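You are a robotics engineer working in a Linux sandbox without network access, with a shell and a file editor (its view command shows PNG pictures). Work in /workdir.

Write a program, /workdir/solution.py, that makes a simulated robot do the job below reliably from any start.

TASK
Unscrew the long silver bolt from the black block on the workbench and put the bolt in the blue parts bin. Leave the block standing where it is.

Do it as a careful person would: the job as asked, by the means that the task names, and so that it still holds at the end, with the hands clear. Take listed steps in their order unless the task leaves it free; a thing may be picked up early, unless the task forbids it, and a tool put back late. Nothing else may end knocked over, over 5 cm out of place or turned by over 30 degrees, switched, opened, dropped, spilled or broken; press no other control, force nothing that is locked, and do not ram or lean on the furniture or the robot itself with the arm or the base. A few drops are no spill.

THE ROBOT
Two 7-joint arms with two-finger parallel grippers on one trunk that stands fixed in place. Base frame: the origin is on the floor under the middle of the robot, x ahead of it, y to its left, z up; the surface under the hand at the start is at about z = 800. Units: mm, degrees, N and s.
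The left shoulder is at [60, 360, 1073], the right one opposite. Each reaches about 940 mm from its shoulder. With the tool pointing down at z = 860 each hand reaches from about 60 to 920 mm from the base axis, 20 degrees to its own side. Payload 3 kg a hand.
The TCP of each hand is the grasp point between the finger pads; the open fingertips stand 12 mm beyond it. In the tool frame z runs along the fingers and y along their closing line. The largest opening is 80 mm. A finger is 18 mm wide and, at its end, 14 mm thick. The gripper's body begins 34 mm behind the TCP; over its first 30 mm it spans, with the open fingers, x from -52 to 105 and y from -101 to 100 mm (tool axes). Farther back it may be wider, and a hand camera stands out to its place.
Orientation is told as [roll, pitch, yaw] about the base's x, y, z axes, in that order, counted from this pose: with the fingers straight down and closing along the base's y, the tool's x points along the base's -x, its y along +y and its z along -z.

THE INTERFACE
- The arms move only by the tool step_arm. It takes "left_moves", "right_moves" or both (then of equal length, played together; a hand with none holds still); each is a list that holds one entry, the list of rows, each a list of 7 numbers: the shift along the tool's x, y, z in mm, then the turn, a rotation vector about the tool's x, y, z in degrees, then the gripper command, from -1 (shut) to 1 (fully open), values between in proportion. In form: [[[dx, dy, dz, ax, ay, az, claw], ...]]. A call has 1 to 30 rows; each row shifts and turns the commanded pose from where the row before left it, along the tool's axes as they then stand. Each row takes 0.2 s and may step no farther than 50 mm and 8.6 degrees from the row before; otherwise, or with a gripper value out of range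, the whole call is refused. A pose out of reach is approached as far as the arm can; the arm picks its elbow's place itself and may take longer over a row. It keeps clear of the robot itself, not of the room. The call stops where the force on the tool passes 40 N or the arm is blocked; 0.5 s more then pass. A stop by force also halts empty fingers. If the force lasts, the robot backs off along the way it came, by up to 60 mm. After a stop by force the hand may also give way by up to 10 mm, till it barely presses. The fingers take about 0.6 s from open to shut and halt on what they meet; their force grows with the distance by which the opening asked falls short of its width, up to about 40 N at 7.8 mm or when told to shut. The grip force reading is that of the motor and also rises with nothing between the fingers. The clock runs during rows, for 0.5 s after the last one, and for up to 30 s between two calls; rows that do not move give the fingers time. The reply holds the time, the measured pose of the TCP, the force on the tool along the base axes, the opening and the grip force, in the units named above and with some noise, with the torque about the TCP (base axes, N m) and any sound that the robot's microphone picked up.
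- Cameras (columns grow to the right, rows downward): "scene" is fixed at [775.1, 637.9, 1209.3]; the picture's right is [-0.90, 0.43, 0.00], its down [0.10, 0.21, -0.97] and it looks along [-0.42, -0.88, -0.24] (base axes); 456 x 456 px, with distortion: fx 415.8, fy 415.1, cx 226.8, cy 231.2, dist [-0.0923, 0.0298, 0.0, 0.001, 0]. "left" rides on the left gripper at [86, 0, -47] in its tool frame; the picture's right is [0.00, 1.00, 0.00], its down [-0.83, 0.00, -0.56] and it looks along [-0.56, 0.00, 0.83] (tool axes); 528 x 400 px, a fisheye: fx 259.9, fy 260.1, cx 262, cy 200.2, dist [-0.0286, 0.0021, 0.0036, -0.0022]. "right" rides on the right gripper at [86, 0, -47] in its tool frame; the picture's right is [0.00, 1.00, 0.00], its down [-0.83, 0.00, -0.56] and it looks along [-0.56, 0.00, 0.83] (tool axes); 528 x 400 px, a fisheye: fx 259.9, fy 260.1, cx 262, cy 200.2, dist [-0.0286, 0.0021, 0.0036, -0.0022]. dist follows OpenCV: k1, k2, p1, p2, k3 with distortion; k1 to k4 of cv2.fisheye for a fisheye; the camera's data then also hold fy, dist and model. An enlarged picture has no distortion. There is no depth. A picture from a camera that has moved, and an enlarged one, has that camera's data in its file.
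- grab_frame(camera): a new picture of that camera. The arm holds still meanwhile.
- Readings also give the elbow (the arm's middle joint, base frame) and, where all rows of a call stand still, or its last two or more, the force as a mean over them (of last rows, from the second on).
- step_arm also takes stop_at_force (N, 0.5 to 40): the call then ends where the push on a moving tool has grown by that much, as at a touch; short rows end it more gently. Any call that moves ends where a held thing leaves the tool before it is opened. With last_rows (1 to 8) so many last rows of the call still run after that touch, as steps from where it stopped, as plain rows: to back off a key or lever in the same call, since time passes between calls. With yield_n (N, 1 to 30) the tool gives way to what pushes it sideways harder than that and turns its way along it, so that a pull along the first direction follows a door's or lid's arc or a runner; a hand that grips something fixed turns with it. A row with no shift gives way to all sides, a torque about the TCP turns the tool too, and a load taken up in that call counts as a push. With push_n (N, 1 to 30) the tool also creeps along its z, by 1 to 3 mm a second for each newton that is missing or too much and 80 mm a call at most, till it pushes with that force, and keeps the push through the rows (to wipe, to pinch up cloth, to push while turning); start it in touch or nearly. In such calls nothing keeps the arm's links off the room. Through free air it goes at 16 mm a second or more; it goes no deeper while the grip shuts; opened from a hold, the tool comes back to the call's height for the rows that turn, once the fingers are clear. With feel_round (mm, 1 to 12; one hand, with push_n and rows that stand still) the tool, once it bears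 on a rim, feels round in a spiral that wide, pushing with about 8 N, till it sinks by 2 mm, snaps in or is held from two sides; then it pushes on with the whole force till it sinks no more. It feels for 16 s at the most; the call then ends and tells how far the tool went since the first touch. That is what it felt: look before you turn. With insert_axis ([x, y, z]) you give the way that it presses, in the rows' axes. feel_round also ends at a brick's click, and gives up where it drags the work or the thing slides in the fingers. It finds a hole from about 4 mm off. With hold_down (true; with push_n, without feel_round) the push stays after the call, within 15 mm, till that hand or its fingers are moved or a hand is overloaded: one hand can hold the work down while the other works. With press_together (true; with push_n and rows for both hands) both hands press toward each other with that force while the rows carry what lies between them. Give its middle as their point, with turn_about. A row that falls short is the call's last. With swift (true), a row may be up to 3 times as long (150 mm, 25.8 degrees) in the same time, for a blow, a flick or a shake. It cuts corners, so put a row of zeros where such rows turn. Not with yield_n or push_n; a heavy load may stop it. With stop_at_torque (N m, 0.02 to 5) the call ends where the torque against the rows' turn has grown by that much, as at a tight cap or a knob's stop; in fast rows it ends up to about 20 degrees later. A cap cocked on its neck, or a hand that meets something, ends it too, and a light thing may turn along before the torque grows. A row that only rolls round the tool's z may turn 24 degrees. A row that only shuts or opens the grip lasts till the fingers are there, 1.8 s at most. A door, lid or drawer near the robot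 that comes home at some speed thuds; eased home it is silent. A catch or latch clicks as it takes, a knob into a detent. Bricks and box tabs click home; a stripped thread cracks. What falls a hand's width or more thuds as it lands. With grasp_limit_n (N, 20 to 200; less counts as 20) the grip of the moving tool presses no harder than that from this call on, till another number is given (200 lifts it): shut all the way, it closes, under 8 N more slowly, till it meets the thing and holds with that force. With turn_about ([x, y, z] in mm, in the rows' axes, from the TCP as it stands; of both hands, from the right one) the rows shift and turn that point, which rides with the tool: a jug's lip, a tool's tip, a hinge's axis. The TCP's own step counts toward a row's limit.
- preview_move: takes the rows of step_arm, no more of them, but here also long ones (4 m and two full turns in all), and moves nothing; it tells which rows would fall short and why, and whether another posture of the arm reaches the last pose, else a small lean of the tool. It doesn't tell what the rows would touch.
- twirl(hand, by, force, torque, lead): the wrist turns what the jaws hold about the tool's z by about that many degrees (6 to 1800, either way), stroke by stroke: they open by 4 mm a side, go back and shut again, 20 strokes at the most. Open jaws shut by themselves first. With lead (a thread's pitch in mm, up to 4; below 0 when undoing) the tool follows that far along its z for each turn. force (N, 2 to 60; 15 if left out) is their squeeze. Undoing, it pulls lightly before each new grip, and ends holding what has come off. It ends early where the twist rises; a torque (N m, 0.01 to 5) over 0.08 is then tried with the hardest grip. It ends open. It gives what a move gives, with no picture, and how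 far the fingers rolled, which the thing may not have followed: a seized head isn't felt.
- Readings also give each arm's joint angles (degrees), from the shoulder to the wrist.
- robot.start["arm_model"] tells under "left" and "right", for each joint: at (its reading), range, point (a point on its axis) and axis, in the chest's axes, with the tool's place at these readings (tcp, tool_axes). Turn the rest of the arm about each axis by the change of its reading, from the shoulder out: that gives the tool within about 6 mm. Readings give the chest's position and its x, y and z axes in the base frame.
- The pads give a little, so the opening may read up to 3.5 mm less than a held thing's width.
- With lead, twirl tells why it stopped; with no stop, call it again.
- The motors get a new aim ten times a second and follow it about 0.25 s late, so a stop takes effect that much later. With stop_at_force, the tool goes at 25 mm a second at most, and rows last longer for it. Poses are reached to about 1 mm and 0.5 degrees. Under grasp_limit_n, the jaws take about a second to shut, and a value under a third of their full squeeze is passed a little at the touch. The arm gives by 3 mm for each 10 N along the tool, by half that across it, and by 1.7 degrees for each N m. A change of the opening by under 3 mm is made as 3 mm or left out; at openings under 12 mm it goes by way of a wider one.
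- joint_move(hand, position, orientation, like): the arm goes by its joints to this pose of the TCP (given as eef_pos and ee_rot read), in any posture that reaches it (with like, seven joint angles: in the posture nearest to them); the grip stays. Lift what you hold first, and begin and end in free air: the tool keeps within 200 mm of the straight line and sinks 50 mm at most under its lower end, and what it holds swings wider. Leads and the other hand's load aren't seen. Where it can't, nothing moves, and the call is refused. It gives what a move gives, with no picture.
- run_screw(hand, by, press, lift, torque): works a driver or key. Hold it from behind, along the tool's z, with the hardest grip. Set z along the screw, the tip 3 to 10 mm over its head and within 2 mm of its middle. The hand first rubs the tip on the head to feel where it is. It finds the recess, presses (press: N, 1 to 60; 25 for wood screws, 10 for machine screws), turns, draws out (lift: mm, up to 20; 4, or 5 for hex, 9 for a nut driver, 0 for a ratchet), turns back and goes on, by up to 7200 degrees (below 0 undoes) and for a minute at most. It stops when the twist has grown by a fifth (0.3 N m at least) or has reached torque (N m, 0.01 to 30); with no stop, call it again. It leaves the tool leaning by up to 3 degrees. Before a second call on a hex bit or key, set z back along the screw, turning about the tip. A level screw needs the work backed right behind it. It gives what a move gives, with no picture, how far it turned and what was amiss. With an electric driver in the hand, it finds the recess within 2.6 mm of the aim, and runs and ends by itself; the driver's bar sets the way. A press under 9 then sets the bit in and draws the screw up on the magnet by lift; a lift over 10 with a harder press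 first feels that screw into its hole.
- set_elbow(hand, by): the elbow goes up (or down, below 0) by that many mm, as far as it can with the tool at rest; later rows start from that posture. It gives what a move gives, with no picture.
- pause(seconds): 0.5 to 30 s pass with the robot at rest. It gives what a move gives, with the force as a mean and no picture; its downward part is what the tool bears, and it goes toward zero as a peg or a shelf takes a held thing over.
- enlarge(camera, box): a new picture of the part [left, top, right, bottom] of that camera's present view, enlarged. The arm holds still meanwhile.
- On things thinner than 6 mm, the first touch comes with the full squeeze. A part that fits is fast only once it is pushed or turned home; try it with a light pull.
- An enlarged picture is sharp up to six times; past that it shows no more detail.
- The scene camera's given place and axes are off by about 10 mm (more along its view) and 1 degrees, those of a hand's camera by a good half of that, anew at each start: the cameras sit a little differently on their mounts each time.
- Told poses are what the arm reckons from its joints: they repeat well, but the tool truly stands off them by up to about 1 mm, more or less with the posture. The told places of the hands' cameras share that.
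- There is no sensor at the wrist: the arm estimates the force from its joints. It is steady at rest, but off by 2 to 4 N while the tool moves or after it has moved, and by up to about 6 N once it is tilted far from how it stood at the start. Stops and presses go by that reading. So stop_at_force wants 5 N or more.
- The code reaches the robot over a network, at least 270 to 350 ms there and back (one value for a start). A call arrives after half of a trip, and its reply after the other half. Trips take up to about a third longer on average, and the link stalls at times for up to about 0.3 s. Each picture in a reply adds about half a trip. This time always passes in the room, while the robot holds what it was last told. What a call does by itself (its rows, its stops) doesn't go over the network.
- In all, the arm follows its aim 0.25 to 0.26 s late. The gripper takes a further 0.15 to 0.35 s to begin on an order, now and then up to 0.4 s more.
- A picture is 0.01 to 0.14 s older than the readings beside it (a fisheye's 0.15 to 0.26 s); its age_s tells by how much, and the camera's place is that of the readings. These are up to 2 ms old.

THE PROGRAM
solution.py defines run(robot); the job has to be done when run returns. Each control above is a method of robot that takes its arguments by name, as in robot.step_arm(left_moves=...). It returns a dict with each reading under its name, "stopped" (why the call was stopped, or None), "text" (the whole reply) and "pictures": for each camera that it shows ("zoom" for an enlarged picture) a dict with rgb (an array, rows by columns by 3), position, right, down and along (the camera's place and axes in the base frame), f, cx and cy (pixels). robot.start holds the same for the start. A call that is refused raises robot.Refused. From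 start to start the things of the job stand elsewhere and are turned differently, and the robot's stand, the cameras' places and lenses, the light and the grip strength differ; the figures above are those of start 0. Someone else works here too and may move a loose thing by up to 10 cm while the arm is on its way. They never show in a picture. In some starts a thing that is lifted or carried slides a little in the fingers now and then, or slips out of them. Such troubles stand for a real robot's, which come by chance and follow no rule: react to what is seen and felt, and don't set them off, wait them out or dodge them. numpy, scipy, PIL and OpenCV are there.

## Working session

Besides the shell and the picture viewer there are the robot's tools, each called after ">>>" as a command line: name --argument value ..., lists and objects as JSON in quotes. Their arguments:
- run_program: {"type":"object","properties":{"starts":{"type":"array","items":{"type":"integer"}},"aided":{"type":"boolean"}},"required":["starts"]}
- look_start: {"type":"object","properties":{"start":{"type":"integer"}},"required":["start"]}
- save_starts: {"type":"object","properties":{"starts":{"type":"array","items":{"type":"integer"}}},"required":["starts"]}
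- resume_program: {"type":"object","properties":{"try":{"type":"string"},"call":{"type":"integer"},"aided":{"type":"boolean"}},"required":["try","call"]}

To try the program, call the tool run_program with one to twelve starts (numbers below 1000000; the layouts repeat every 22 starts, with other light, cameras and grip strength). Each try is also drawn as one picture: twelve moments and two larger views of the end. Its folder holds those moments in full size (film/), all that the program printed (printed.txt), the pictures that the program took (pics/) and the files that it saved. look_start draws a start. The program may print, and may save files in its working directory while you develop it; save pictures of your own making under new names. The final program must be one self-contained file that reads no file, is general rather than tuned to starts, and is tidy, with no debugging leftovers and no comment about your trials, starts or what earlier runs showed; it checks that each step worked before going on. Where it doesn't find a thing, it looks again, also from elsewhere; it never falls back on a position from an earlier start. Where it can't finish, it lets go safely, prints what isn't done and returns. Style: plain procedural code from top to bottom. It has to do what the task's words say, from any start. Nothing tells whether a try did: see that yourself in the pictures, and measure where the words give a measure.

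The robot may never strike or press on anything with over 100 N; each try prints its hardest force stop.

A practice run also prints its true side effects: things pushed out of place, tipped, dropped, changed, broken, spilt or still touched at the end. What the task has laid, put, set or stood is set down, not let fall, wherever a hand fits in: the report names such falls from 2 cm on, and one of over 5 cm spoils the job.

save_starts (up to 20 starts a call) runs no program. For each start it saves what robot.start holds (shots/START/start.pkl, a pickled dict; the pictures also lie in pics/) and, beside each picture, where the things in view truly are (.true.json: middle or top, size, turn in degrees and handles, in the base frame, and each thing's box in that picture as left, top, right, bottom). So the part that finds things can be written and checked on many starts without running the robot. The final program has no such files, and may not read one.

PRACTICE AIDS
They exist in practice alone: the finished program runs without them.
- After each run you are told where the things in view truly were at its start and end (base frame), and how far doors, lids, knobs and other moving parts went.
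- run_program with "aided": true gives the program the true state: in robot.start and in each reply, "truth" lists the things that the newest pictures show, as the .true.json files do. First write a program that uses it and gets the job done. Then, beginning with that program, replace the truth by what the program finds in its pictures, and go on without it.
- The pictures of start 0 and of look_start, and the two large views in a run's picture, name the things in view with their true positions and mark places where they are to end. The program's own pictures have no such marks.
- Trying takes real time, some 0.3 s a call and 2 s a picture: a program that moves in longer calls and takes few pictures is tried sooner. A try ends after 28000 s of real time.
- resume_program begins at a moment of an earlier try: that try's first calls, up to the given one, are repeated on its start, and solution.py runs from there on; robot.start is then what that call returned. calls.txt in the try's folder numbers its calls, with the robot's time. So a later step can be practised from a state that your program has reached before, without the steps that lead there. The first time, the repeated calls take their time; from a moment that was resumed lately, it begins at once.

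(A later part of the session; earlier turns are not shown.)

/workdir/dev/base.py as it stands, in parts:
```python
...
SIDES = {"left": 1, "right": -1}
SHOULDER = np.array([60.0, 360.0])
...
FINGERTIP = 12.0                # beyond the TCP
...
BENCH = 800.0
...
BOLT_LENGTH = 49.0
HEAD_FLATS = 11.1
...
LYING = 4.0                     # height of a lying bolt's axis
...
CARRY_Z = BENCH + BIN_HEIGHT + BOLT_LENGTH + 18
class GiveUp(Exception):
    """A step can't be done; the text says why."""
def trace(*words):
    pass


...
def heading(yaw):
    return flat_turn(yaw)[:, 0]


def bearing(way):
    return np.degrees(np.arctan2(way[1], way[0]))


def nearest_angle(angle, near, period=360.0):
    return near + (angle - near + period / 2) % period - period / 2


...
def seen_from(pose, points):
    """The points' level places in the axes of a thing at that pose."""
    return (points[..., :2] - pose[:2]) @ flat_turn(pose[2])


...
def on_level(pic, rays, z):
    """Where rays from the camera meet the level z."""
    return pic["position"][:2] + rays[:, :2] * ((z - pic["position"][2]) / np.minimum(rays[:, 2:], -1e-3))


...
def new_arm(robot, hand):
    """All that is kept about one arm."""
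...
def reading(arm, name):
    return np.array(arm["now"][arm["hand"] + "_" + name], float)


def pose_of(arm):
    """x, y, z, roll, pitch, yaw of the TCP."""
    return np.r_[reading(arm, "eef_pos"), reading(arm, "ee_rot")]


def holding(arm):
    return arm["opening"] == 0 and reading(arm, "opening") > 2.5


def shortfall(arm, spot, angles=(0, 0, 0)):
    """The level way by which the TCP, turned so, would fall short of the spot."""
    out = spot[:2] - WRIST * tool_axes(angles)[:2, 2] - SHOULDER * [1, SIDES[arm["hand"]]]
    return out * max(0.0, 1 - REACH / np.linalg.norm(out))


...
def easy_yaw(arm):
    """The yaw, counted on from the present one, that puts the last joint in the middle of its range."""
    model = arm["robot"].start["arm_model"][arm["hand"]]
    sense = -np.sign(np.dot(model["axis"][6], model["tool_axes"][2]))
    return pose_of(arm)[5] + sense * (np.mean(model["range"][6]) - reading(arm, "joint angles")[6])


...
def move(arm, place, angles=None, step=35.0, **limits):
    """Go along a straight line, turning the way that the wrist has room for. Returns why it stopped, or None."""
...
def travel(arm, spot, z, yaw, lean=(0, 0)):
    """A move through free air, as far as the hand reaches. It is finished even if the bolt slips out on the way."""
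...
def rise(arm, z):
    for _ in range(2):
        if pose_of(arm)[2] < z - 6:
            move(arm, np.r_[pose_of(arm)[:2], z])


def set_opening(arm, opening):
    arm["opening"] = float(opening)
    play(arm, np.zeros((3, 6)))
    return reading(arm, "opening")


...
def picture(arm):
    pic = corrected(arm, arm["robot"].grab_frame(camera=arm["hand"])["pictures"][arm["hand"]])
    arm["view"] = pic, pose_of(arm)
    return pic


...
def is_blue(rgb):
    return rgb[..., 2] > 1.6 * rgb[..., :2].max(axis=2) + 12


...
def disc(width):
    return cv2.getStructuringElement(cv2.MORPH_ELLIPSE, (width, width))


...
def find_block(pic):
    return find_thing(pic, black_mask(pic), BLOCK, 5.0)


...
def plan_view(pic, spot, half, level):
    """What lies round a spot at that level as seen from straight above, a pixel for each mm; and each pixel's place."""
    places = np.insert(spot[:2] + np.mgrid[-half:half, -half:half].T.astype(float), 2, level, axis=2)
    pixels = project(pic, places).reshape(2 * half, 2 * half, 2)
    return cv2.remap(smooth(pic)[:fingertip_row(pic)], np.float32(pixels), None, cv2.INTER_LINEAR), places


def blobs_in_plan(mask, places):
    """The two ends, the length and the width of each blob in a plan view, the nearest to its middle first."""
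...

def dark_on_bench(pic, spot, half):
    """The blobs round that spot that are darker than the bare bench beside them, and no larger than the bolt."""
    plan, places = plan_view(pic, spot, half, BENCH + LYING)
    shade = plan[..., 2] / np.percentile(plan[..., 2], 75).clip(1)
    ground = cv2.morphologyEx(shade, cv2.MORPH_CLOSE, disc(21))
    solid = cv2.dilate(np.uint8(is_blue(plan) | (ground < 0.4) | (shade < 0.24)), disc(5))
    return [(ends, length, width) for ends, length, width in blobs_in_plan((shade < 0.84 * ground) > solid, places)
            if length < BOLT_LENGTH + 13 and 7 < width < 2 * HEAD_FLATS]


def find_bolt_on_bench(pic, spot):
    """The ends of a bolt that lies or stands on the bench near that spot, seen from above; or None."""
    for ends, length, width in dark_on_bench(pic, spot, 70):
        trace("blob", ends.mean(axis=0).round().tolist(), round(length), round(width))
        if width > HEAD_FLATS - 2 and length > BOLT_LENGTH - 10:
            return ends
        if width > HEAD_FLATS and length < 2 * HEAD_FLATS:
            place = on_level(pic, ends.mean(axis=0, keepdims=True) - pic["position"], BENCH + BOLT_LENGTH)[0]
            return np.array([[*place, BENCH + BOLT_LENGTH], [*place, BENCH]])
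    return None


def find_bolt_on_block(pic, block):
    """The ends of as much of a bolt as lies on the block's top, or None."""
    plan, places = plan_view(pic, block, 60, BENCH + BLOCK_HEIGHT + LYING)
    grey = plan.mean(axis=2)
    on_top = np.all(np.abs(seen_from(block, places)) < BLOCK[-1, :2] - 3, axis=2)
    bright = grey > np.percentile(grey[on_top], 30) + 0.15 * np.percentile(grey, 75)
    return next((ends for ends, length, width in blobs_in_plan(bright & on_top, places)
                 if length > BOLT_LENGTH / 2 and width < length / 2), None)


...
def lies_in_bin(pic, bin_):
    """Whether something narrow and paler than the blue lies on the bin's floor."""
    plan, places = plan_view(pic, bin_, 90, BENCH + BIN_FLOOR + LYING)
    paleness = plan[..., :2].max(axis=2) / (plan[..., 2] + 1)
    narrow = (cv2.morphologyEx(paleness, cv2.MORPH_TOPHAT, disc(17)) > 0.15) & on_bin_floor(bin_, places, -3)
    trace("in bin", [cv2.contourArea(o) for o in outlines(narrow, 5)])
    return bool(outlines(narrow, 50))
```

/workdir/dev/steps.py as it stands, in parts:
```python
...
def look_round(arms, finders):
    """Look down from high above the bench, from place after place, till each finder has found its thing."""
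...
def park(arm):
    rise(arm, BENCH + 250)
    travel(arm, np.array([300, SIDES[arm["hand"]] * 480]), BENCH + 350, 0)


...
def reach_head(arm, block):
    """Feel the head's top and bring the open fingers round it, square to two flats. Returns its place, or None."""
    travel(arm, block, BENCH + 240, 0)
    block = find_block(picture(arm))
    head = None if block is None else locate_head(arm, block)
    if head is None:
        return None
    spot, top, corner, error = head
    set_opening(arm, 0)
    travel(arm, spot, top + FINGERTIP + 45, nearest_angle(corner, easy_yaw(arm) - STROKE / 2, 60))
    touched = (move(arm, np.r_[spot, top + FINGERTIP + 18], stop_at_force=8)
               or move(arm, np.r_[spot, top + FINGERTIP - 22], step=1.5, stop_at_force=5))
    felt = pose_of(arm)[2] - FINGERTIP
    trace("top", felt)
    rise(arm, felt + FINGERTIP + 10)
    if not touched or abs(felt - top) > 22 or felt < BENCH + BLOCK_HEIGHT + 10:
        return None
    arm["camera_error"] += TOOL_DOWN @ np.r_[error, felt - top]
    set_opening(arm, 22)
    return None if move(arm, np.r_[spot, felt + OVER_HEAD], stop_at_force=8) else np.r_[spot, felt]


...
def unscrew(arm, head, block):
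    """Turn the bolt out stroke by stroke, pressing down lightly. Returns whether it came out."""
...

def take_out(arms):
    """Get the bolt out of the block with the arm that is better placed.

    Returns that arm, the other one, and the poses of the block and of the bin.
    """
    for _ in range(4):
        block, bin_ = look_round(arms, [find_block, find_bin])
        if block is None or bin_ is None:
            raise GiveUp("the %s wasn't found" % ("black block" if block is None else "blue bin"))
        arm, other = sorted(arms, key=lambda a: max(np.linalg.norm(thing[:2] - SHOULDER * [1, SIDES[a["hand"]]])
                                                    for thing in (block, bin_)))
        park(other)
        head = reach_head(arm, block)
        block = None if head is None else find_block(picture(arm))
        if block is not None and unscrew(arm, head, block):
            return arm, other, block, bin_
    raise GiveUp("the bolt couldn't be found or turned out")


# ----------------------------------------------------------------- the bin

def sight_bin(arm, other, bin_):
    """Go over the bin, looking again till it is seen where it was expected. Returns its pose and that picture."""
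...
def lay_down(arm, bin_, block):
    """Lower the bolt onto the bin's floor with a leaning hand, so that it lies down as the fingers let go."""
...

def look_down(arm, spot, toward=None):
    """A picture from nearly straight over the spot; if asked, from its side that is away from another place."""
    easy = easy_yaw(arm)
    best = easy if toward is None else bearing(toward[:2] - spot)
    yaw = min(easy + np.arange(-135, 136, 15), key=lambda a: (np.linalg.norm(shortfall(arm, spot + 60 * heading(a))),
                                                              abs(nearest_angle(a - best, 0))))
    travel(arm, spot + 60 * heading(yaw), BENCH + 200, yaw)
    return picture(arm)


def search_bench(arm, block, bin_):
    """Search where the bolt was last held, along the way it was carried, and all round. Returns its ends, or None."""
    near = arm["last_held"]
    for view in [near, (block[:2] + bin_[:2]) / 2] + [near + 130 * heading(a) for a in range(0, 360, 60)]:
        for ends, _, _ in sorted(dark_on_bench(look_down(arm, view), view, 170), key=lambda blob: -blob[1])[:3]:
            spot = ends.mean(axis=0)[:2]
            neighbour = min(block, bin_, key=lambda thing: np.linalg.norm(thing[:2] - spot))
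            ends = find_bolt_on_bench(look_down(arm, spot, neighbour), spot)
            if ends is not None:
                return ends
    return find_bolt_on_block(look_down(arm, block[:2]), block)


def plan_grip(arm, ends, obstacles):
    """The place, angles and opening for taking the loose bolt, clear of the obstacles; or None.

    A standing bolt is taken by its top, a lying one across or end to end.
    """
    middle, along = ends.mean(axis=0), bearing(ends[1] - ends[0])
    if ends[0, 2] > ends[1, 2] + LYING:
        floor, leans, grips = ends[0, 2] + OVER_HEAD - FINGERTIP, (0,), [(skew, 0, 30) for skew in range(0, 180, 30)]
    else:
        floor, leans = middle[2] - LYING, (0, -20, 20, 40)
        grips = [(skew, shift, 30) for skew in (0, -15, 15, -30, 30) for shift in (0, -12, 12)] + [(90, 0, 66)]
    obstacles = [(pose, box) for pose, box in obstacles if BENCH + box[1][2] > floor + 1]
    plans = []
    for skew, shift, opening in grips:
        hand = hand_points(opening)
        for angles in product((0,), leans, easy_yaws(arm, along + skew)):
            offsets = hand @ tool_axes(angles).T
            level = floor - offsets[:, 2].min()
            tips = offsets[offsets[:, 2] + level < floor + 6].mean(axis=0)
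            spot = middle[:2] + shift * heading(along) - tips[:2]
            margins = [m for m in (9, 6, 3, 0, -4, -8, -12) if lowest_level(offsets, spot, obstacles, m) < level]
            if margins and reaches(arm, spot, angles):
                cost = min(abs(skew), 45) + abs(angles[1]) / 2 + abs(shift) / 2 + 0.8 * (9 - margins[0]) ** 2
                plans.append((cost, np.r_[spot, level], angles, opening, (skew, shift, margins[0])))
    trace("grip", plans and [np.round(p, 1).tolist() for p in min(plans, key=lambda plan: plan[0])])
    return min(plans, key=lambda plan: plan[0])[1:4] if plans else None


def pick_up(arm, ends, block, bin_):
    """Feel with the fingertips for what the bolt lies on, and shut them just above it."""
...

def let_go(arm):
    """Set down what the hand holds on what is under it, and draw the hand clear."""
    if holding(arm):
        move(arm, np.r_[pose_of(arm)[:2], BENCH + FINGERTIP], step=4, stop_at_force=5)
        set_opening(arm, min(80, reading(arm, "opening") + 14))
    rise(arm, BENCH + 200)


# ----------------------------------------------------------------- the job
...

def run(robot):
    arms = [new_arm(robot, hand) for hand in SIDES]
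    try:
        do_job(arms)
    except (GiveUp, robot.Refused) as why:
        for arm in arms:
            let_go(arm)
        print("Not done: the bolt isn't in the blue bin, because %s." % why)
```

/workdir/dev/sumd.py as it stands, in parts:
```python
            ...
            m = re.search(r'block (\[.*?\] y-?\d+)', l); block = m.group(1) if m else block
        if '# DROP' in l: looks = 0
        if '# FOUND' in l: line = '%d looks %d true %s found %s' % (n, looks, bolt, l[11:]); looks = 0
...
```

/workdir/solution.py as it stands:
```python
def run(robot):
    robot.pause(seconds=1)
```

```bash
cd /workdir; python3 - <<'EOF'
s=open('dev/base.py').read()
a=s.index('def dark_on_bench'); b=s.index('def find_bolt_on_block')
s=s[:a]+'''def dark_on_bench(pic, spot, half):
    """The blobs round that spot that are darker than the bare bench beside them, and no larger than the bolt."""
    plan, places = plan_view(pic, spot, half, BENCH + LYING)
    shade = plan[..., 2]
    ground, bright = cv2.morphologyEx(shade, cv2.MORPH_CLOSE, disc(21)), np.percentile(shade, 80)
    solid = is_blue(plan) | (cv2.medianBlur(np.uint8(shade), 21) < 0.4 * bright) | (shade < 0.24 * bright)
    dark = (shade < 0.84 * ground) & (cv2.dilate(np.uint8(solid), disc(5)) == 0)
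    return [(ends, length, width) for ends, length, width in blobs_in_plan(dark, places)
            if length < BOLT_LENGTH + 13 and 7 < width < 2 * HEAD_FLATS]


def find_bolt_on_bench(pic, spot, may_stand):
    """The ends of a bolt that lies, or stands, on the bench near that spot, seen from above; or None."""
    for ends, length, width in dark_on_bench(pic, spot, 70):
        trace("blob", ends.mean(axis=0).round().tolist(), round(length), round(width))
        if width > HEAD_FLATS - 2 and length > BOLT_LENGTH - 8:
            return ends
        if may_stand and width > HEAD_FLATS and length < 2 * HEAD_FLATS:
            place = on_level(pic, ends.mean(axis=0, keepdims=True) - pic["position"], BENCH + 0.75 * BOLT_LENGTH)[0]
            return np.array([[*place, BENCH + BOLT_LENGTH], [*place, BENCH]])
    return None


'''+s[b:]
open('dev/base.py','w').write(s)

s=open('dev/steps.py').read()
a=s.index('def take_out'); b=s.index('# ----------------------------------------------------------------- the bin')
s=s[:a]+'''def take_out(arm, block):
    """Get the bolt that stands in the block into the hand. Returns whether it came out."""
    head = reach_head(arm, block)
    block = None if head is None else find_block(picture(arm))
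    return block is not None and unscrew(arm, head, block)


'''+s[b:]
s=s.replace('''    travel(arm, block, BENCH + 240, 0)
    block = find_block''','''    rise(arm, BENCH + 200)
    travel(arm, block, BENCH + 240, 0)
    block = find_block''')
a=s.index('def look_down'); b=s.index('def plan_grip')
s=s[:a]+'''def look_down(arm, spot, toward=None):
    """A picture from nearly straight over the spot; if asked, from its side that is away from another place."""
    easy = easy_yaw(arm)
    best = easy if toward is None else bearing(toward[:2] - spot)
    yaw = min(easy + np.arange(-135, 136, 15), key=lambda a: (np.linalg.norm(shortfall(arm, spot + 60 * heading(a))),
                                                              abs(nearest_angle(a - best, 0))))
    travel(arm, spot + 60 * heading(yaw), BENCH + 200, yaw)
    return picture(arm)


def search_bench(arm, block, bin_):
    """Look where the bolt was last held, then all round, and closely at what may be it. Returns its ends, or None."""
    near = arm["last_held"]
    for view in [near] + [near + 150 * heading(a) for a in range(0, 360, 60)]:
        travel(arm, view, BENCH + 280, easy_yaw(arm))
        blobs = dark_on_bench(picture(arm), view, 180)
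        trace("blobs", [(b[0].mean(axis=0)[:2].round().tolist(), round(b[1]), round(b[2])) for b in blobs])
        for ends, length, _ in sorted(blobs, key=lambda blob: -blob[1])[:4]:
            spot = ends.mean(axis=0)[:2]
            may_stand = np.linalg.norm(spot - near) < 90        # only a bolt that fell straight down can stand
            if may_stand or length > 0.7 * BOLT_LENGTH:
                neighbour = min(block, bin_, key=lambda thing: np.linalg.norm(thing[:2] - spot))
                ends = find_bolt_on_bench(look_down(arm, spot, neighbour), spot, may_stand)
                if ends is not None:
                    return ends
    return None


'''+s[b:]
a=s.index('def let_go'); b=s.index('def run(robot)')
s=s[:a]+'''def recover(arm, block, bin_):
    """Take the bolt again: from the block's top, from the bench, or out of its hole. Returns whether it was found."""
    pic = look_down(arm, block[:2])
    seen = find_block(pic)
    block = block if seen is None else seen
    ends = find_bolt_on_block(pic, block)
    if ends is None:
        ends = search_bench(arm, block, bin_)
    trace("FOUND", None if ends is None else [ends.mean(axis=0).round().tolist(), round(bearing(ends[1] - ends[0])), seen_from(bin_, ends).round().tolist()])
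    if ends is None:
        return take_out(arm, block)
    pick_up(arm, ends, block, bin_)
    trace("PICKED", holding(arm), reading(arm, "opening"))
    return True


# ----------------------------------------------------------------- the job

def get_bolt(arms):
    """Unscrew the bolt with the arm that is better placed. Returns it, the other arm, and the block's and bin's poses."""
    for _ in range(4):
        block, bin_ = look_round(arms, [find_block, find_bin])
        if block is None or bin_ is None:
            raise GiveUp("the %s wasn't found" % ("black block" if block is None else "blue bin"))
        arm, other = sorted(arms, key=lambda a: max(np.linalg.norm(thing[:2] - SHOULDER * [1, SIDES[a["hand"]]])
                                                    for thing in (block, bin_)))
        park(other)
        if take_out(arm, block):
            return arm, other, block, bin_
    raise GiveUp("the bolt couldn't be found or turned out")


def bring_to_bin(arm, other, block, bin_):
    """Lay the bolt in the bin, taking it again whenever it slips out, till it is seen to lie there."""
    misses = 0
    for _ in range(24):
        bin_, pic = sight_bin(arm, other, bin_)
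        if holding(arm):
            lay_down(arm, bin_, block)
        elif lies_in_bin(pic, bin_) or lies_in_bin(look_down(arm, bin_[:2]), bin_):
            return
        elif not recover(arm, block, bin_):
            misses += 1
            if misses == 3:
                raise GiveUp("the bolt left the fingers and wasn't found again")
    raise GiveUp("the bolt couldn't be brought into the bin")


def let_go(arm):
    """Set down what the hand holds on what is under it, and draw the hand clear."""
    if holding(arm):
        move(arm, np.r_[pose_of(arm)[:2], BENCH + FINGERTIP], step=4, stop_at_force=5)
        set_opening(arm, min(80, reading(arm, "opening") + 14))
    rise(arm, BENCH + 250)


def run(robot):
    arms = [new_arm(robot, hand) for hand in SIDES]
    try:
        bring_to_bin(*get_bolt(arms))
    except (GiveUp, robot.Refused) as why:
        print("Not done: the bolt isn't in the blue bin, because %s." % why)
    for arm in arms:
        let_go(arm)
'''
open('dev/steps.py','w').write(s)
EOF
cat > dev/t_drop.py <<'EOF'


_play = play
_state = {"drops": DROPS, "rng": None, "budget": None}
def play(arm, steps, **limits):
    S = _state
    if S["rng"] is None:
        S["rng"] = np.random.default_rng(int(abs(pose_of(arm)[0] * 1000)) + SEED)
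    steps = np.array(steps, float)
    lengths = np.linalg.norm(steps[:, :3], axis=1)
    if S["drops"] and holding(arm) and arm["bolt"] is not None and not limits and lengths.max() > 8:
        if S["budget"] is None:
            up = max(0, CARRY_Z - pose_of(arm)[2])
            S["budget"] = S["rng"].uniform(0, up + 5) if (MODE == "rise" and S["drops"] == DROPS) else S["rng"].uniform(0.6 * up, up + FAR)
        k = int(np.searchsorted(np.cumsum(lengths), S["budget"]))
        if k < len(steps):
            k = max(0, k - 1)
            wide = min(80, reading(arm, "opening") + 14) / 40 - 1
            rows = [[*s, -1 if i < k else wide] for i, s in enumerate(steps[:k + 3].tolist())]
            rows = rows[-28:] + [[0] * 6 + [wide]] + [[0] * 6 + [-1]]
            arm["now"] = arm["robot"].step_arm(**{arm["hand"] + "_moves": [rows]})
            arm["last_held"] = pose_of(arm)[:2]
            S["drops"] -= 1; S["budget"] = None
            trace("DROP", pose_of(arm).round().tolist())
            return "injected drop"
        S["budget"] -= lengths.sum()
    return _play(arm, steps, **limits)
EOF
sed -i 's/        if "# release" in l.*//' dev/sumd.py; python3 - <<'EOF'
s=open('/workdir/dev/sumd.py').read()
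s=s.replace("if '# DROP' in l: looks = 0","if '# DROP' in l: looks = 0; print('   drop', n, l[10:].replace('.0','').replace(', ',','))\n        if '# likeness' in l or '# top' in l: print('  ', n, l[5:22])")
open('/workdir/dev/sumd.py','w').write(s)
EOF
(cat dev/base.py dev/steps.py; echo "SEED=1; DROPS=3; MODE='rise'; FAR=150"; cat dev/t_drop.py dev/log.py) > solution.py; python3 -m pyflakes solution.py 2>/dev/null | head; python3 -c "import ast;ast.parse(open('solution.py').read())"
```

```text
(no output)
```

>>> run_program --starts '[1,2,5,6,9,19]' --aided true

```text
start 1: the program ran to its end; ended at 402 s after 203 calls; force stops 0; side effects: none; picture: runs/017_start1/film.png
truly, at the start (base frame, mm): long bolt middle [512.0, 82.0, 880.0], turned -90.0 degrees; parts bin middle [708.0, -212.0, 838.0], turned -116.0 degrees; test block middle [520.0, 100.0, 834.0], turned -90.0 degrees; vise release button middle [865.0, 127.0, 848.0], slid to -0.0 (shut 0.0, open 6.0); dowel pin middle [572.0, -479.0, 831.0], turned -90.0 degrees; dowel pin middle [572.0, -507.0, 831.0], turned -90.0 degrees; medium bolt middle [693.0, -451.0, 807.0], turned -76.0 degrees; dowel pin middle [572.0, -535.0, 831.0], turned -90.0 degrees; vise jaw middle [914.0, 196.0, 833.0], slid to 61.6 (shut 0.0, open 97.0); parts bin middle [714.0, -490.0, 838.0], turned -90.0 degrees; medium bolt middle [702.0, -476.0, 807.0], turned -8.0 degrees; medium bolt middle [733.0, -458.0, 807.0], turned -112.0 degrees; short bolt middle [721.0, -480.0, 814.0], turned -139.0 degrees; pin rack middle [572.0, -535.0, 811.0], turned -90.0 degrees; short bolt middle [725.0, -478.0, 807.0], turned -123.0 degrees; medium bolt middle [733.0, -484.0, 807.0], turned -124.0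 degrees
truly, at the end (base frame, mm): long bolt middle [511.0, 82.0, 890.0], turned 95.0 degrees; parts bin middle [708.0, -212.0, 838.0], turned -116.0 degrees; test block middle [519.0, 100.0, 834.0], turned -91.0 degrees; vise release button middle [865.0, 127.0, 848.0], slid to -0.0 (shut 0.0, open 6.0); vise jaw middle [914.0, 196.0, 833.0], slid to 61.6 (shut 0.0, open 97.0); vise handle middle [914.0, 14.0, 847.0], turned to 0.0 degrees (shut 0.0, open 360.0)
truly, parts that move: vise release button slides from 0 (shut) to 6 (open) mm: -0 at the start, -0 to -0 on the way, -0 at the end; vise jaw slides from 0 (shut) to 97 (open) mm: 61.6 at the start, 61.6 to 61.6 on the way, 61.6 at the end; vise handle turns from 0 (shut) to 360 (open) degrees: 0 at the start, 0 to 0 on the way, 0 at the end
Not done: the bolt isn't in the blue bin, because the blue bin wasn't found again.

start 2: the program ran to its end; ended at 523 s after 240 calls; force stops 0; side effects: none; picture: runs/017_start2/film.png
truly, at the start (base frame, mm): long bolt middle [462.0, 132.0, 880.0], turned -90.0 degrees; parts bin middle [587.0, -221.0, 838.0], turned -66.0 degrees; test block middle [470.0, 150.0, 834.0], turned -90.0 degrees; dowel pin middle [522.0, -429.0, 831.0], turned -90.0 degrees; dowel pin middle [522.0, -457.0, 831.0], turned -90.0 degrees; dowel pin middle [522.0, -485.0, 831.0], turned -90.0 degrees; parts bin middle [664.0, -440.0, 838.0], turned -90.0 degrees; pin rack middle [522.0, -485.0, 811.0], turned -90.0 degrees; medium bolt middle [652.0, -426.0, 807.0], turned -8.0 degrees; short bolt middle [671.0, -430.0, 814.0], turned -139.0 degrees; medium bolt middle [683.0, -408.0, 807.0], turned -112.0 degrees; short bolt middle [675.0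, -428.0, 807.0], turned -123.0 degrees; medium bolt middle [683.0, -434.0, 807.0], turned -124.0 degrees; medium bolt middle [691.0, -463.0, 810.0], turned 48.0 degrees; short bolt middle [694.0, -447.0, 807.0], turned 131.0 degrees; medium bolt middle [714.0, -452.0, 807.0], turned -179.0 degrees
truly, at the end (base frame, mm): long bolt middle [600.0, -236.0, 807.0], turned 111.0 degrees; parts bin middle [593.0, -222.0, 838.0], turned -69.0 degrees; dowel pin middle [522.0, -429.0, 831.0], turned -90.0 degrees; parts bin middle [664.0, -440.0, 838.0], turned -90.0 degrees; dowel pin middle [522.0, -457.0, 831.0], turned -90.0 degrees; dowel pin middle [522.0, -485.0, 831.0], turned -90.0 degrees; pin rack middle [522.0, -485.0, 811.0], turned -90.0 degrees; test block middle [472.0, 152.0, 834.0], turned -87.0 degrees; vise handle middle [864.0, 64.0, 847.0], turned to 0.0 degrees (shut 0.0, open 360.0); parts bin middle [664.0, -560.0, 838.0], turned -90.0 degrees
truly, parts that move: vise release button slides from 0 (shut) to 6 (open) mm: -0 at the start, -0 to -0 on the way, -0 at the end; vise handle turns from 0 (shut) to 360 (open) degrees: 0 at the start, 0 to 0 on the way, 0 at the end; vise jaw slides from 0 (shut) to 97 (open) mm: 61.6 at the start, 61.6 to 61.6 on the way, 61.6 at the end; silver housing bushing slides from 0 (shut) to 12 (open) mm: 0 at the start, 0 to 0 on the way, 0 at the end

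start 5: the program ran to its end; ended at 460 s after 188 calls; force stops 0; side effects: none; picture: runs/017_start5/film.png
truly, at the start (base frame, mm): long bolt middle [463.0, 82.0, 880.0], turned -90.0 degrees; parts bin middle [661.0, -7.0, 838.0], turned -25.0 degrees; test block middle [470.0, 100.0, 834.0], turned -90.0 degrees; dowel pin middle [522.0, -479.0, 831.0], turned -90.0 degrees; vise release button middle [816.0, 127.0, 848.0], slid to -0.0 (shut 0.0, open 6.0)
truly, at the end (base frame, mm): long bolt middle [661.0, -17.0, 807.0], turned 61.0 degrees; parts bin middle [661.0, -7.0, 838.0], turned -25.0 degrees; test block middle [472.0, 101.0, 834.0], turned -90.0 degrees; vise release button middle [816.0, 127.0, 848.0], slid to -0.0 (shut 0.0, open 6.0); vise handle middle [864.0, 14.0, 847.0], turned to 0.0 degrees (shut 0.0, open 360.0); vise jaw middle [864.0, 196.0, 833.0], slid to 61.6 (shut 0.0, open 97.0)
truly, parts that move: vise release button slides from 0 (shut) to 6 (open) mm: -0 at the start, -0 to -0 on the way, -0 at the end; vise handle turns from 0 (shut) to 360 (open) degrees: 0 at the start, 0 to 0 on the way, 0 at the end; vise jaw slides from 0 (shut) to 97 (open) mm: 61.6 at the start, 61.6 to 61.6 on the way, 61.6 at the end

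start 6: the program ran to its end; ended at 512 s after 224 calls; force stops 0; side effects: block black was pushed out of place; picture: runs/017_start6/film.png
truly, at the start (base frame, mm): long bolt middle [462.0, 32.0, 880.0], turned -90.0 degrees; parts bin middle [669.0, -192.0, 838.0], turned -4.0 degrees; vise release button middle [815.0, 77.0, 848.0], slid to -0.0 (shut 0.0, open 6.0); test block middle [470.0, 50.0, 834.0], turned -90.0 degrees; vise jaw middle [864.0, 146.0, 833.0], slid to 61.6 (shut 0.0, open 97.0); vise handle middle [864.0, -36.0, 847.0], turned to 0.0 degrees (shut 0.0, open 360.0); dowel pin middle [522.0, -529.0, 831.0], turned -90.0 degrees
truly, at the end (base frame, mm): long bolt middle [675.0, -147.0, 807.0], turned 102.0 degrees; parts bin middle [671.0, -136.0, 838.0], turned -1.0 degrees; vise handle middle [864.0, -36.0, 847.0], turned to 0.0 degrees (shut 0.0, open 360.0); vise release button middle [815.0, 77.0, 848.0], slid to -0.0 (shut 0.0, open 6.0); test block middle [471.0, 17.0, 834.0], turned 146.0 degrees; vise jaw middle [864.0, 146.0, 833.0], slid to 61.6 (shut 0.0, open 97.0)
truly, parts that move: vise release button slides from 0 (shut) to 6 (open) mm: -0 at the start, -0 to -0 on the way, -0 at the end; vise jaw slides from 0 (shut) to 97 (open) mm: 61.6 at the start, 61.6 to 61.6 on the way, 61.6 at the end; vise handle turns from 0 (shut) to 360 (open) degrees: 0 at the start, 0 to 0 on the way, 0 at the end

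start 9: the program ran to its end; ended at 601 s after 291 calls; force stops 1, the hardest at 40 N; side effects: block black was pushed out of place; picture: runs/017_start9/film.png
truly, at the start (base frame, mm): long bolt middle [513.0, 82.0, 880.0], turned -90.0 degrees; parts bin middle [552.0, -96.0, 838.0], turned -7.0 degrees; test block middle [520.0, 100.0, 834.0], turned -90.0 degrees; vise release button middle [866.0, 127.0, 848.0], slid to -0.0 (shut 0.0, open 6.0); vise jaw middle [914.0, 196.0, 833.0], slid to 61.6 (shut 0.0, open 97.0); dowel pin middle [572.0, -479.0, 831.0], turned -90.0 degrees; dowel pin middle [572.0, -507.0, 831.0], turned -90.0 degrees; dowel pin middle [572.0, -535.0, 831.0], turned -90.0 degrees
truly, at the end (base frame, mm): long bolt middle [576.0, -85.0, 807.0], turned -49.0 degrees; parts bin middle [552.0, -96.0, 838.0], turned -7.0 degrees; test block middle [524.0, 75.0, 834.0], turned 139.0 degrees; vise handle middle [914.0, 14.0, 847.0], turned to 0.0 degrees (shut 0.0, open 360.0); vise release button middle [866.0, 127.0, 848.0], slid to -0.0 (shut 0.0, open 6.0); dowel pin middle [572.0, -479.0, 831.0], turned -90.0 degrees
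truly, parts that move: vise release button slides from 0 (shut) to 6 (open) mm: -0 at the start, -0 to -0 on the way, -0 at the end; vise jaw slides from 0 (shut) to 97 (open) mm: 61.6 at the start, 61.6 to 61.6 on the way, 61.6 at the end; vise handle turns from 0 (shut) to 360 (open) degrees: 0 at the start, 0 to 0 on the way, 0 at the end

start 19: the program ran to its end; ended at 583 s after 251 calls; force stops 0; side effects: none; picture: runs/017_start19/film.png
truly, at the start (base frame, mm): long bolt middle [513.0, 82.0, 880.0], turned -90.0 degrees; parts bin middle [677.0, -155.0, 838.0], turned -7.0 degrees; test block middle [520.0, 100.0, 834.0], turned -90.0 degrees; vise release button middle [866.0, 127.0, 848.0], slid to -0.0 (shut 0.0, open 6.0); vise jaw middle [914.0, 196.0, 833.0], slid to 61.6 (shut 0.0, open 97.0); dowel pin middle [572.0, -479.0, 831.0], turned -90.0 degrees; dowel pin middle [572.0, -507.0, 831.0], turned -90.0 degrees; vise handle middle [914.0, 14.0, 847.0], turned to 0.0 degrees (shut 0.0, open 360.0); parts bin middle [714.0, -490.0, 838.0], turned -90.0 degrees
truly, at the end (base frame, mm): long bolt middle [675.0, -164.0, 807.0], turned 82.0 degrees; parts bin middle [677.0, -155.0, 838.0], turned -7.0 degrees; vise handle middle [914.0, 14.0, 847.0], turned to 0.0 degrees (shut 0.0, open 360.0); vise release button middle [866.0, 127.0, 848.0], slid to -0.0 (shut 0.0, open 6.0); parts bin middle [714.0, -490.0, 838.0], turned -90.0 degrees; test block middle [521.0, 100.0, 834.0], turned -90.0 degrees; dowel pin middle [572.0, -479.0, 831.0], turned -90.0 degrees; dowel pin middle [572.0, -507.0, 831.0], turned -90.0 degrees
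truly, parts that move: vise release button slides from 0 (shut) to 6 (open) mm: -0 at the start, -0 to -0 on the way, -0 at the end; vise jaw slides from 0 (shut) to 97 (open) mm: 61.6 at the start, 61.6 to 61.6 on the way, 61.6 at the end; vise handle turns from 0 (shut) to 360 (open) degrees: 0 at the start, 0 to 0 on the way, 0 at the end
```

```bash
cd /workdir; python3 dev/sumd.py 017 | cut -c1-170
```

```text
== 017_start1 Not done: the bolt isn't in the blue bin, because the blue bin wasn't found again.
   23 top 904.2
   116 likeness 0.174413
   drop 117 [511,82,943,0,-0,-119]
   141 looks 12 true [511,82,890] y95 found None
   end [511, 82, 890] y95 bin [708, -212, 838] y-116 block [519, 100, 834] y-91
== 017_start2 
   21 top 904.7
   108 likeness 0.112620
   drop 109 [463,134,944,0,-0,-120]
   135 looks 13 true [463,133,890] y-90 found None
   151 top 914.7
   188 likeness 0.696396
   drop 190 [517,-23,942,0,0,122]
   200 looks 5 true [518,-22,804] y27 found [[522,-22,804],115,[[-183,23],[-234,22]]] grip [0,[0,0,9]] True 4.6
   drop 210 [550,-117,942,0,0,115]
   220 looks 5 true [572,-146,806] y24 found [[574,-144,804],117,[[-53,20],[-100,18]]] grip [20,[0,0,9]] True 4.8
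   231 release [15.0, -10.0] 824.4 [-18.0, 0.0, 111.0] 2.9
   end [600, -236, 807] y111 bin [593, -222, 838] y-69 block [472, 152, 834] y-87
== 017_start5 
   19 top 905.0
   105 likeness 0.919792
   116 likeness 0.050169
   drop 118 [500,65,943,0,-0,-141]
   130 looks 6 true [336,59,804] y-94 found [[337,60,804],178,[[-298,-68],[-347,-89]]] grip [0,[0,0,9]] True 4.8
   drop 139 [338,60,943,0,0,-2]
   149 looks 5 true [392,58,804] y-93 found [[393,58,804],-1,[[-294,-66],[-249,-46]]] grip [0,[0,-12,9]] True 4.8
   drop 158 [381,59,943,0,-0,-1]
   168 looks 5 true [330,54,804] y-88 found [[333,54,804],4,[[-348,-98],[-301,-73]]] grip [0,[0,0,9]] True 4.8
   179 release [0.0, -20.0] 832.3 [-18.0, -15.0, 155.0] 13.3
   end [661, -17, 807] y61 bin [661, -7, 838] y-25 block [472, 101, 834] y-90
== 017_start6 
   21 top 904.3
   114 likeness 0.059872
   drop 115 [462,34,943,0,0,-119]
   137 looks 11 true [462,34,890] y31 found None
   151 top 914.4
   173 likeness 0.104871
   drop 175 [555,-62,943,0,0,-175]
   185 looks 5 true [552,-9,804] y-93 found [[553,-9,804],178,[[-95,125],[-146,126]]] grip [-20,[0,0,9]] True 4.5
   drop 194 [555,-9,944,-0,-20,178]
   204 looks 5 true [566,-37,804] y117 found [[567,-36,804],118,[[-92,76],[-116,120]]] grip [20,[0,-12,9]] True 4.9
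   215 release [15.0, -10.0] 824.4 [-18.0, 0.0, 180.0] 6.3
   end [675, -147, 807] y102 bin [671, -136, 838] y-1 block [471, 17, 834] y146
== 017_start9 
   21 top 904.8
   107 likeness 0.149984
   drop 108 [513,84,942,0,0,-119]
   128 looks 10 true [513,84,890] y-90 found None
   144 top 914.8
   ! 170 398.1 st j7 -54.3   stopped in row 17 (right hand): the force on the tool passed its limit at 40 N 
   192 looks 14 true [516,84,890] y-36 found None
   236 looks 12 true [516,84,890] y-36 found None
   260 top 915.0
   279 likeness 0.426130
   282 release [0.0, 0.0] 850.6 [-18.0, 0.0, 174.0] 0.0
   end [576, -85, 807] y-49 bin [552, -96, 838] y-7 block [524, 75, 834] y139
== 017_start19 
   21 top 904.7
   107 likeness 0.996859
   118 likeness 0.122096
   drop 120 [552,9,943,-0,0,-142]
   132 looks 6 true [557,52,804] y15 found [[560,54,804],15,[[-164,185],[-115,204]]] grip [20,[-15,12,6]] True 11.2
   ! 141 353.5 st j7 36.2   stopped in row 3 (right hand): the held thing left the tool; the commanded pose 
   151 looks 5 true [584,76,804] y-26 found [[585,77,804],66,[[-125,197],[-111,242]]] grip [20,[90,0,9]] True 47.8
   drop 160 [586,76,943,0,20,-24]
   170 looks 5 true [579,57,804] y-24 found [[579,58,804],71,[[-126,177],[-116,224]]] grip [-20,[15,-12,6]] True 4.8
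   drop 180 [609,-3,944,0,-16,65]
   192 looks 6 true [624,113,804] y-177 found [[626,114,804],95,[[-76,238],[-86,285]]] grip [0,[90,0,9]] True 47.8
   ! 202 479.8 st j7 -138.9   stopped in row 5 (right hand): the held thing left the tool; the commanded pos
   212 looks 5 true [596,84,804] y-3 found [[598,85,804],91,[[-105,208],[-111,255]]] grip [-20,[30,-12,9]] True 11.2
   ! 221 516.1 st j7 -89.3   stopped in row 3 (right hand): the held thing left the tool; the commanded pose
   231 looks 5 true [597,52,804] y170 found [[600,52,804],81,[[-101,172],[-99,222]]] grip [0,[15,-12,9]] True 4.8
   242 release [-15.0, -10.0] 824.4 [18.0, 0.0, -6.0] 9.2
   end [675, -164, 807] y82 bin [677, -155, 838] y-7 block [521, 100, 834] y-90
```

```bash
cd /workdir; cat > dev/rng.sh <<'EOF'
#!/bin/bash
# usage: rng.sh rundir from to
awk -v a=$2 -v b=$3 '/^[0-9]/{n=$1} n>=a&&n<=b' runs/$1/log.txt | sed -e "s/step_arm //; s/'[a-z]*_moves': //; s/stopped in row/STOP/; s/the force on the tool changed.*/force/; s/'stop_at_force'/saf/; s/, /,/g; s/; bin [^;]*//; s/ j7 [-0-9.]*//; s/ *$//" | cut -c1-${4:-140}
EOF
chmod +x dev/rng.sh; dev/rng.sh 017_start6 149 174; echo; dev/rng.sh 017_start1 141 175 | grep -v "^[0-9]* [0-9.]* [lr] "
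```

```text
149 359.1 r {5} [462.3,34.4,970.1] [0.2,-0.2,-59.1] F [0.7,0.0,-0.6] o 0.0 24.1
150 361.0 r {1,saf: 8} [461.5,34.5,943.6] [0.1,-0.1,-58.8] F [0.3,0.3,-0.6] o 0.0 24.4
151 364.5 r {27,saf: 5} [461.6,34.7,926.4] [0.2,-0.1,-58.8] F [-1.0,0.3,-0.7] o 0.0 24.3   STOP 13 (right hand): force
   # top 914.4
152 365.6 r {1} [461.4,34.5,936.3] [0.1,-0.1,-58.8] F [0.3,-0.4,-0.8] o 0.0 23.9
153 367.4 r {3} [461.4,34.6,936.5] [0.2,-0.1,-58.8] F [0.2,-0.4,-0.6] o 22.0 0.1
154 369.1 r {1,saf: 8} [461.6,35.2,915.7] [0.2,-0.1,-58.8] F [-0.7,0.0,-0.4] o 22.0 0.1
155 grab_frame r {}
   T bolt [462,34,890] y31 t0; block [470,51,834] y-89 t0
   # fit 8 [469.0,53.0,90.0] 2.6
156 371.5 r {3} [461.5,35.1,915.8] [0.2,-0.1,-58.8] F [-1.2,-0.3,-0.3] o 10.1 30.8
157 375.7 r {17,'push_n': 8} [462.7,35.1,915.4] [-0.1,-0.3,60.7] F [-1.8,-0.4,8.4] o 10.1 30.7
158 grab_frame r {}
   T bolt [464,36,890] y148 t0; block [445,35,834] y26 t0
   # fit 8 [443.8,35.3,204.6] 2.5
   # rise 120 -0.4 115
159 377.8 r {3} [462.8,35.0,919.6] [-0.1,-0.2,60.8] F [-1.3,0.3,-1.0] o 10.1 30.9
160 381.8 r {16} [462.6,35.1,922.5] [-0.1,0.1,-53.8] F [-0.3,-0.2,-0.5] o 10.1 31.4
161 383.2 r {3} [463.1,35.2,916.2] [-0.1,0.1,-53.7] F [1.3,0.2,3.2] o 10.1 30.7
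162 385.3 r {3} [462.3,35.3,915.0] [-0.1,0.1,-53.7] F [0.4,0.5,1.3] o 21.0 0.2
163 386.3 r {1} [462.7,34.1,915.1] [-0.1,0.1,-53.7] F [0.2,0.0,0.9] o 21.0 0.1
164 387.3 r {1} [461.2,34.3,914.9] [-0.1,0.1,-53.7] F [0.4,0.1,0.7] o 21.0 0.2
165 389.0 r {3} [461.5,34.3,915.0] [-0.1,0.1,-54.2] F [1.5,0.6,1.0] o 10.1 31.4
166 393.3 r {17,'push_n': 11} [462.7,35.9,914.5] [-0.2,-0.2,65.5] F [-0.1,1.0,9.9] o 10.1 30.8
167 grab_frame r {}
   T bolt [464,37,890] y153 t0; block [473,21,834] y144 t0
   # fit 8 [470.2,19.5,324.0] 2.4
   # rise 120 -0.5 -126
168 395.3 r {3} [461.4,35.1,914.9] [0.3,0.2,66.2] F [0.4,0.7,-3.2] o 10.1 31.1
169 399.5 r {17} [462.0,35.2,923.3] [0.1,0.0,-168.8] F [0.7,0.6,0.4] o 10.1 31.6
170 401.0 r {3} [461.8,35.4,914.5] [0.2,-0.1,-168.8] F [0.5,0.2,-1.9] o 10.1 31.0
171 grab_frame r {}
   T bolt [460,35,890] y-80 t0; block [471,19,834] y146 t0
172 402.9 r {3} [461.9,35.2,929.4] [0.1,0.0,-168.8] F [-1.1,0.5,-0.7] o 10.1 31.1
173 grab_frame r {}
   T bolt [461,35,904] y-80 t0; block [471,17,834] y146 t0
   # likeness 0.104871765
174 404.6 r {1} [461.7,35.5,943.7] [0.1,0.0,-168.8] F [0.6,-0.3,-1.1] o 10.1 30.5

141 grab_frame r {}
   T bolt [511,82,890] y95 t0; block [519,100,834] y-91 t0
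   # FOUND None
143 grab_frame r {}
   T bolt [511,82,890] y95 t0; block [519,100,834] y-91 t0
   # fit 8 [520.4,95.8,270.7] 1.3
145 enlarge r {'box': [226,0,366,140]}
   T bolt [511,82,890] y95 t0; block [519,100,834] y-91 t0
   # head [-0.212,-0.207,0.046,28.438,0.001]
147 enlarge r {'box': [224,0,364,140]}
   T bolt [511,82,890] y95 t0; block [519,100,834] y-91 t0
   # head [-0.219,-0.204,0.046,28.324,0.002]
149 enlarge r {'box': [226,0,366,140]}
   T bolt [511,82,890] y95 t0; block [519,100,834] y-91 t0
   # head [-0.221,-0.2,0.043,20.636,0.007]
151 enlarge r {'box': [227,0,367,140]}
   T bolt [511,82,890] y95 t0; block [519,100,834] y-91 t0
   # head [-0.193,-0.172,0.045,7.514,0.027]
153 enlarge r {'box': [222,0,362,140]}
   T bolt [511,82,890] y95 t0; block [519,100,834] y-91 t0
   # head [-0.203,-0.167,0.045,5.513,0.024]
155 grab_frame r {}
   T bolt [511,82,890] y95 t0; block [519,100,834] y-91 t0
   # fit 16 None inf
157 grab_frame r {}
   T bolt [511,82,890] y95 t0; block [519,100,834] y-91 t0
   # fit 16 None inf
159 grab_frame l {}
   T bolt [511,82,890] y95 t0; block [519,100,834] y-91 t0
   # fit 16 [702.1,-222.6,243.7] 2.1
161 grab_frame r {}
   T bolt [511,82,890] y95 t0; block [519,100,834] y-91 t0
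164 grab_frame r {}
   T bolt [511,82,890] y95 t0; block [519,100,834] y-91 t0
   # fit 16 None inf
166 grab_frame r {}
   T bolt [511,82,890] y95 t0; block [519,100,834] y-91 t0
   # fit 16 None inf
168 grab_frame l {}
   T bolt [511,82,890] y95 t0; block [519,100,834] y-91 t0
   # fit 16 [702.9,-222.5,243.6] 2.6
170 grab_frame r {}
   T bolt [511,82,890] y95 t0; block [519,100,834] y-91 t0
173 grab_frame r {}
   T bolt [511,82,890] y95 t0; block [519,100,834] y-91 t0
   # fit 16 None inf
174 grab_frame r {}
   T bolt [511,82,890] y95 t0; block [519,100,834] y-91 t0
   # fit 16 None inf
```

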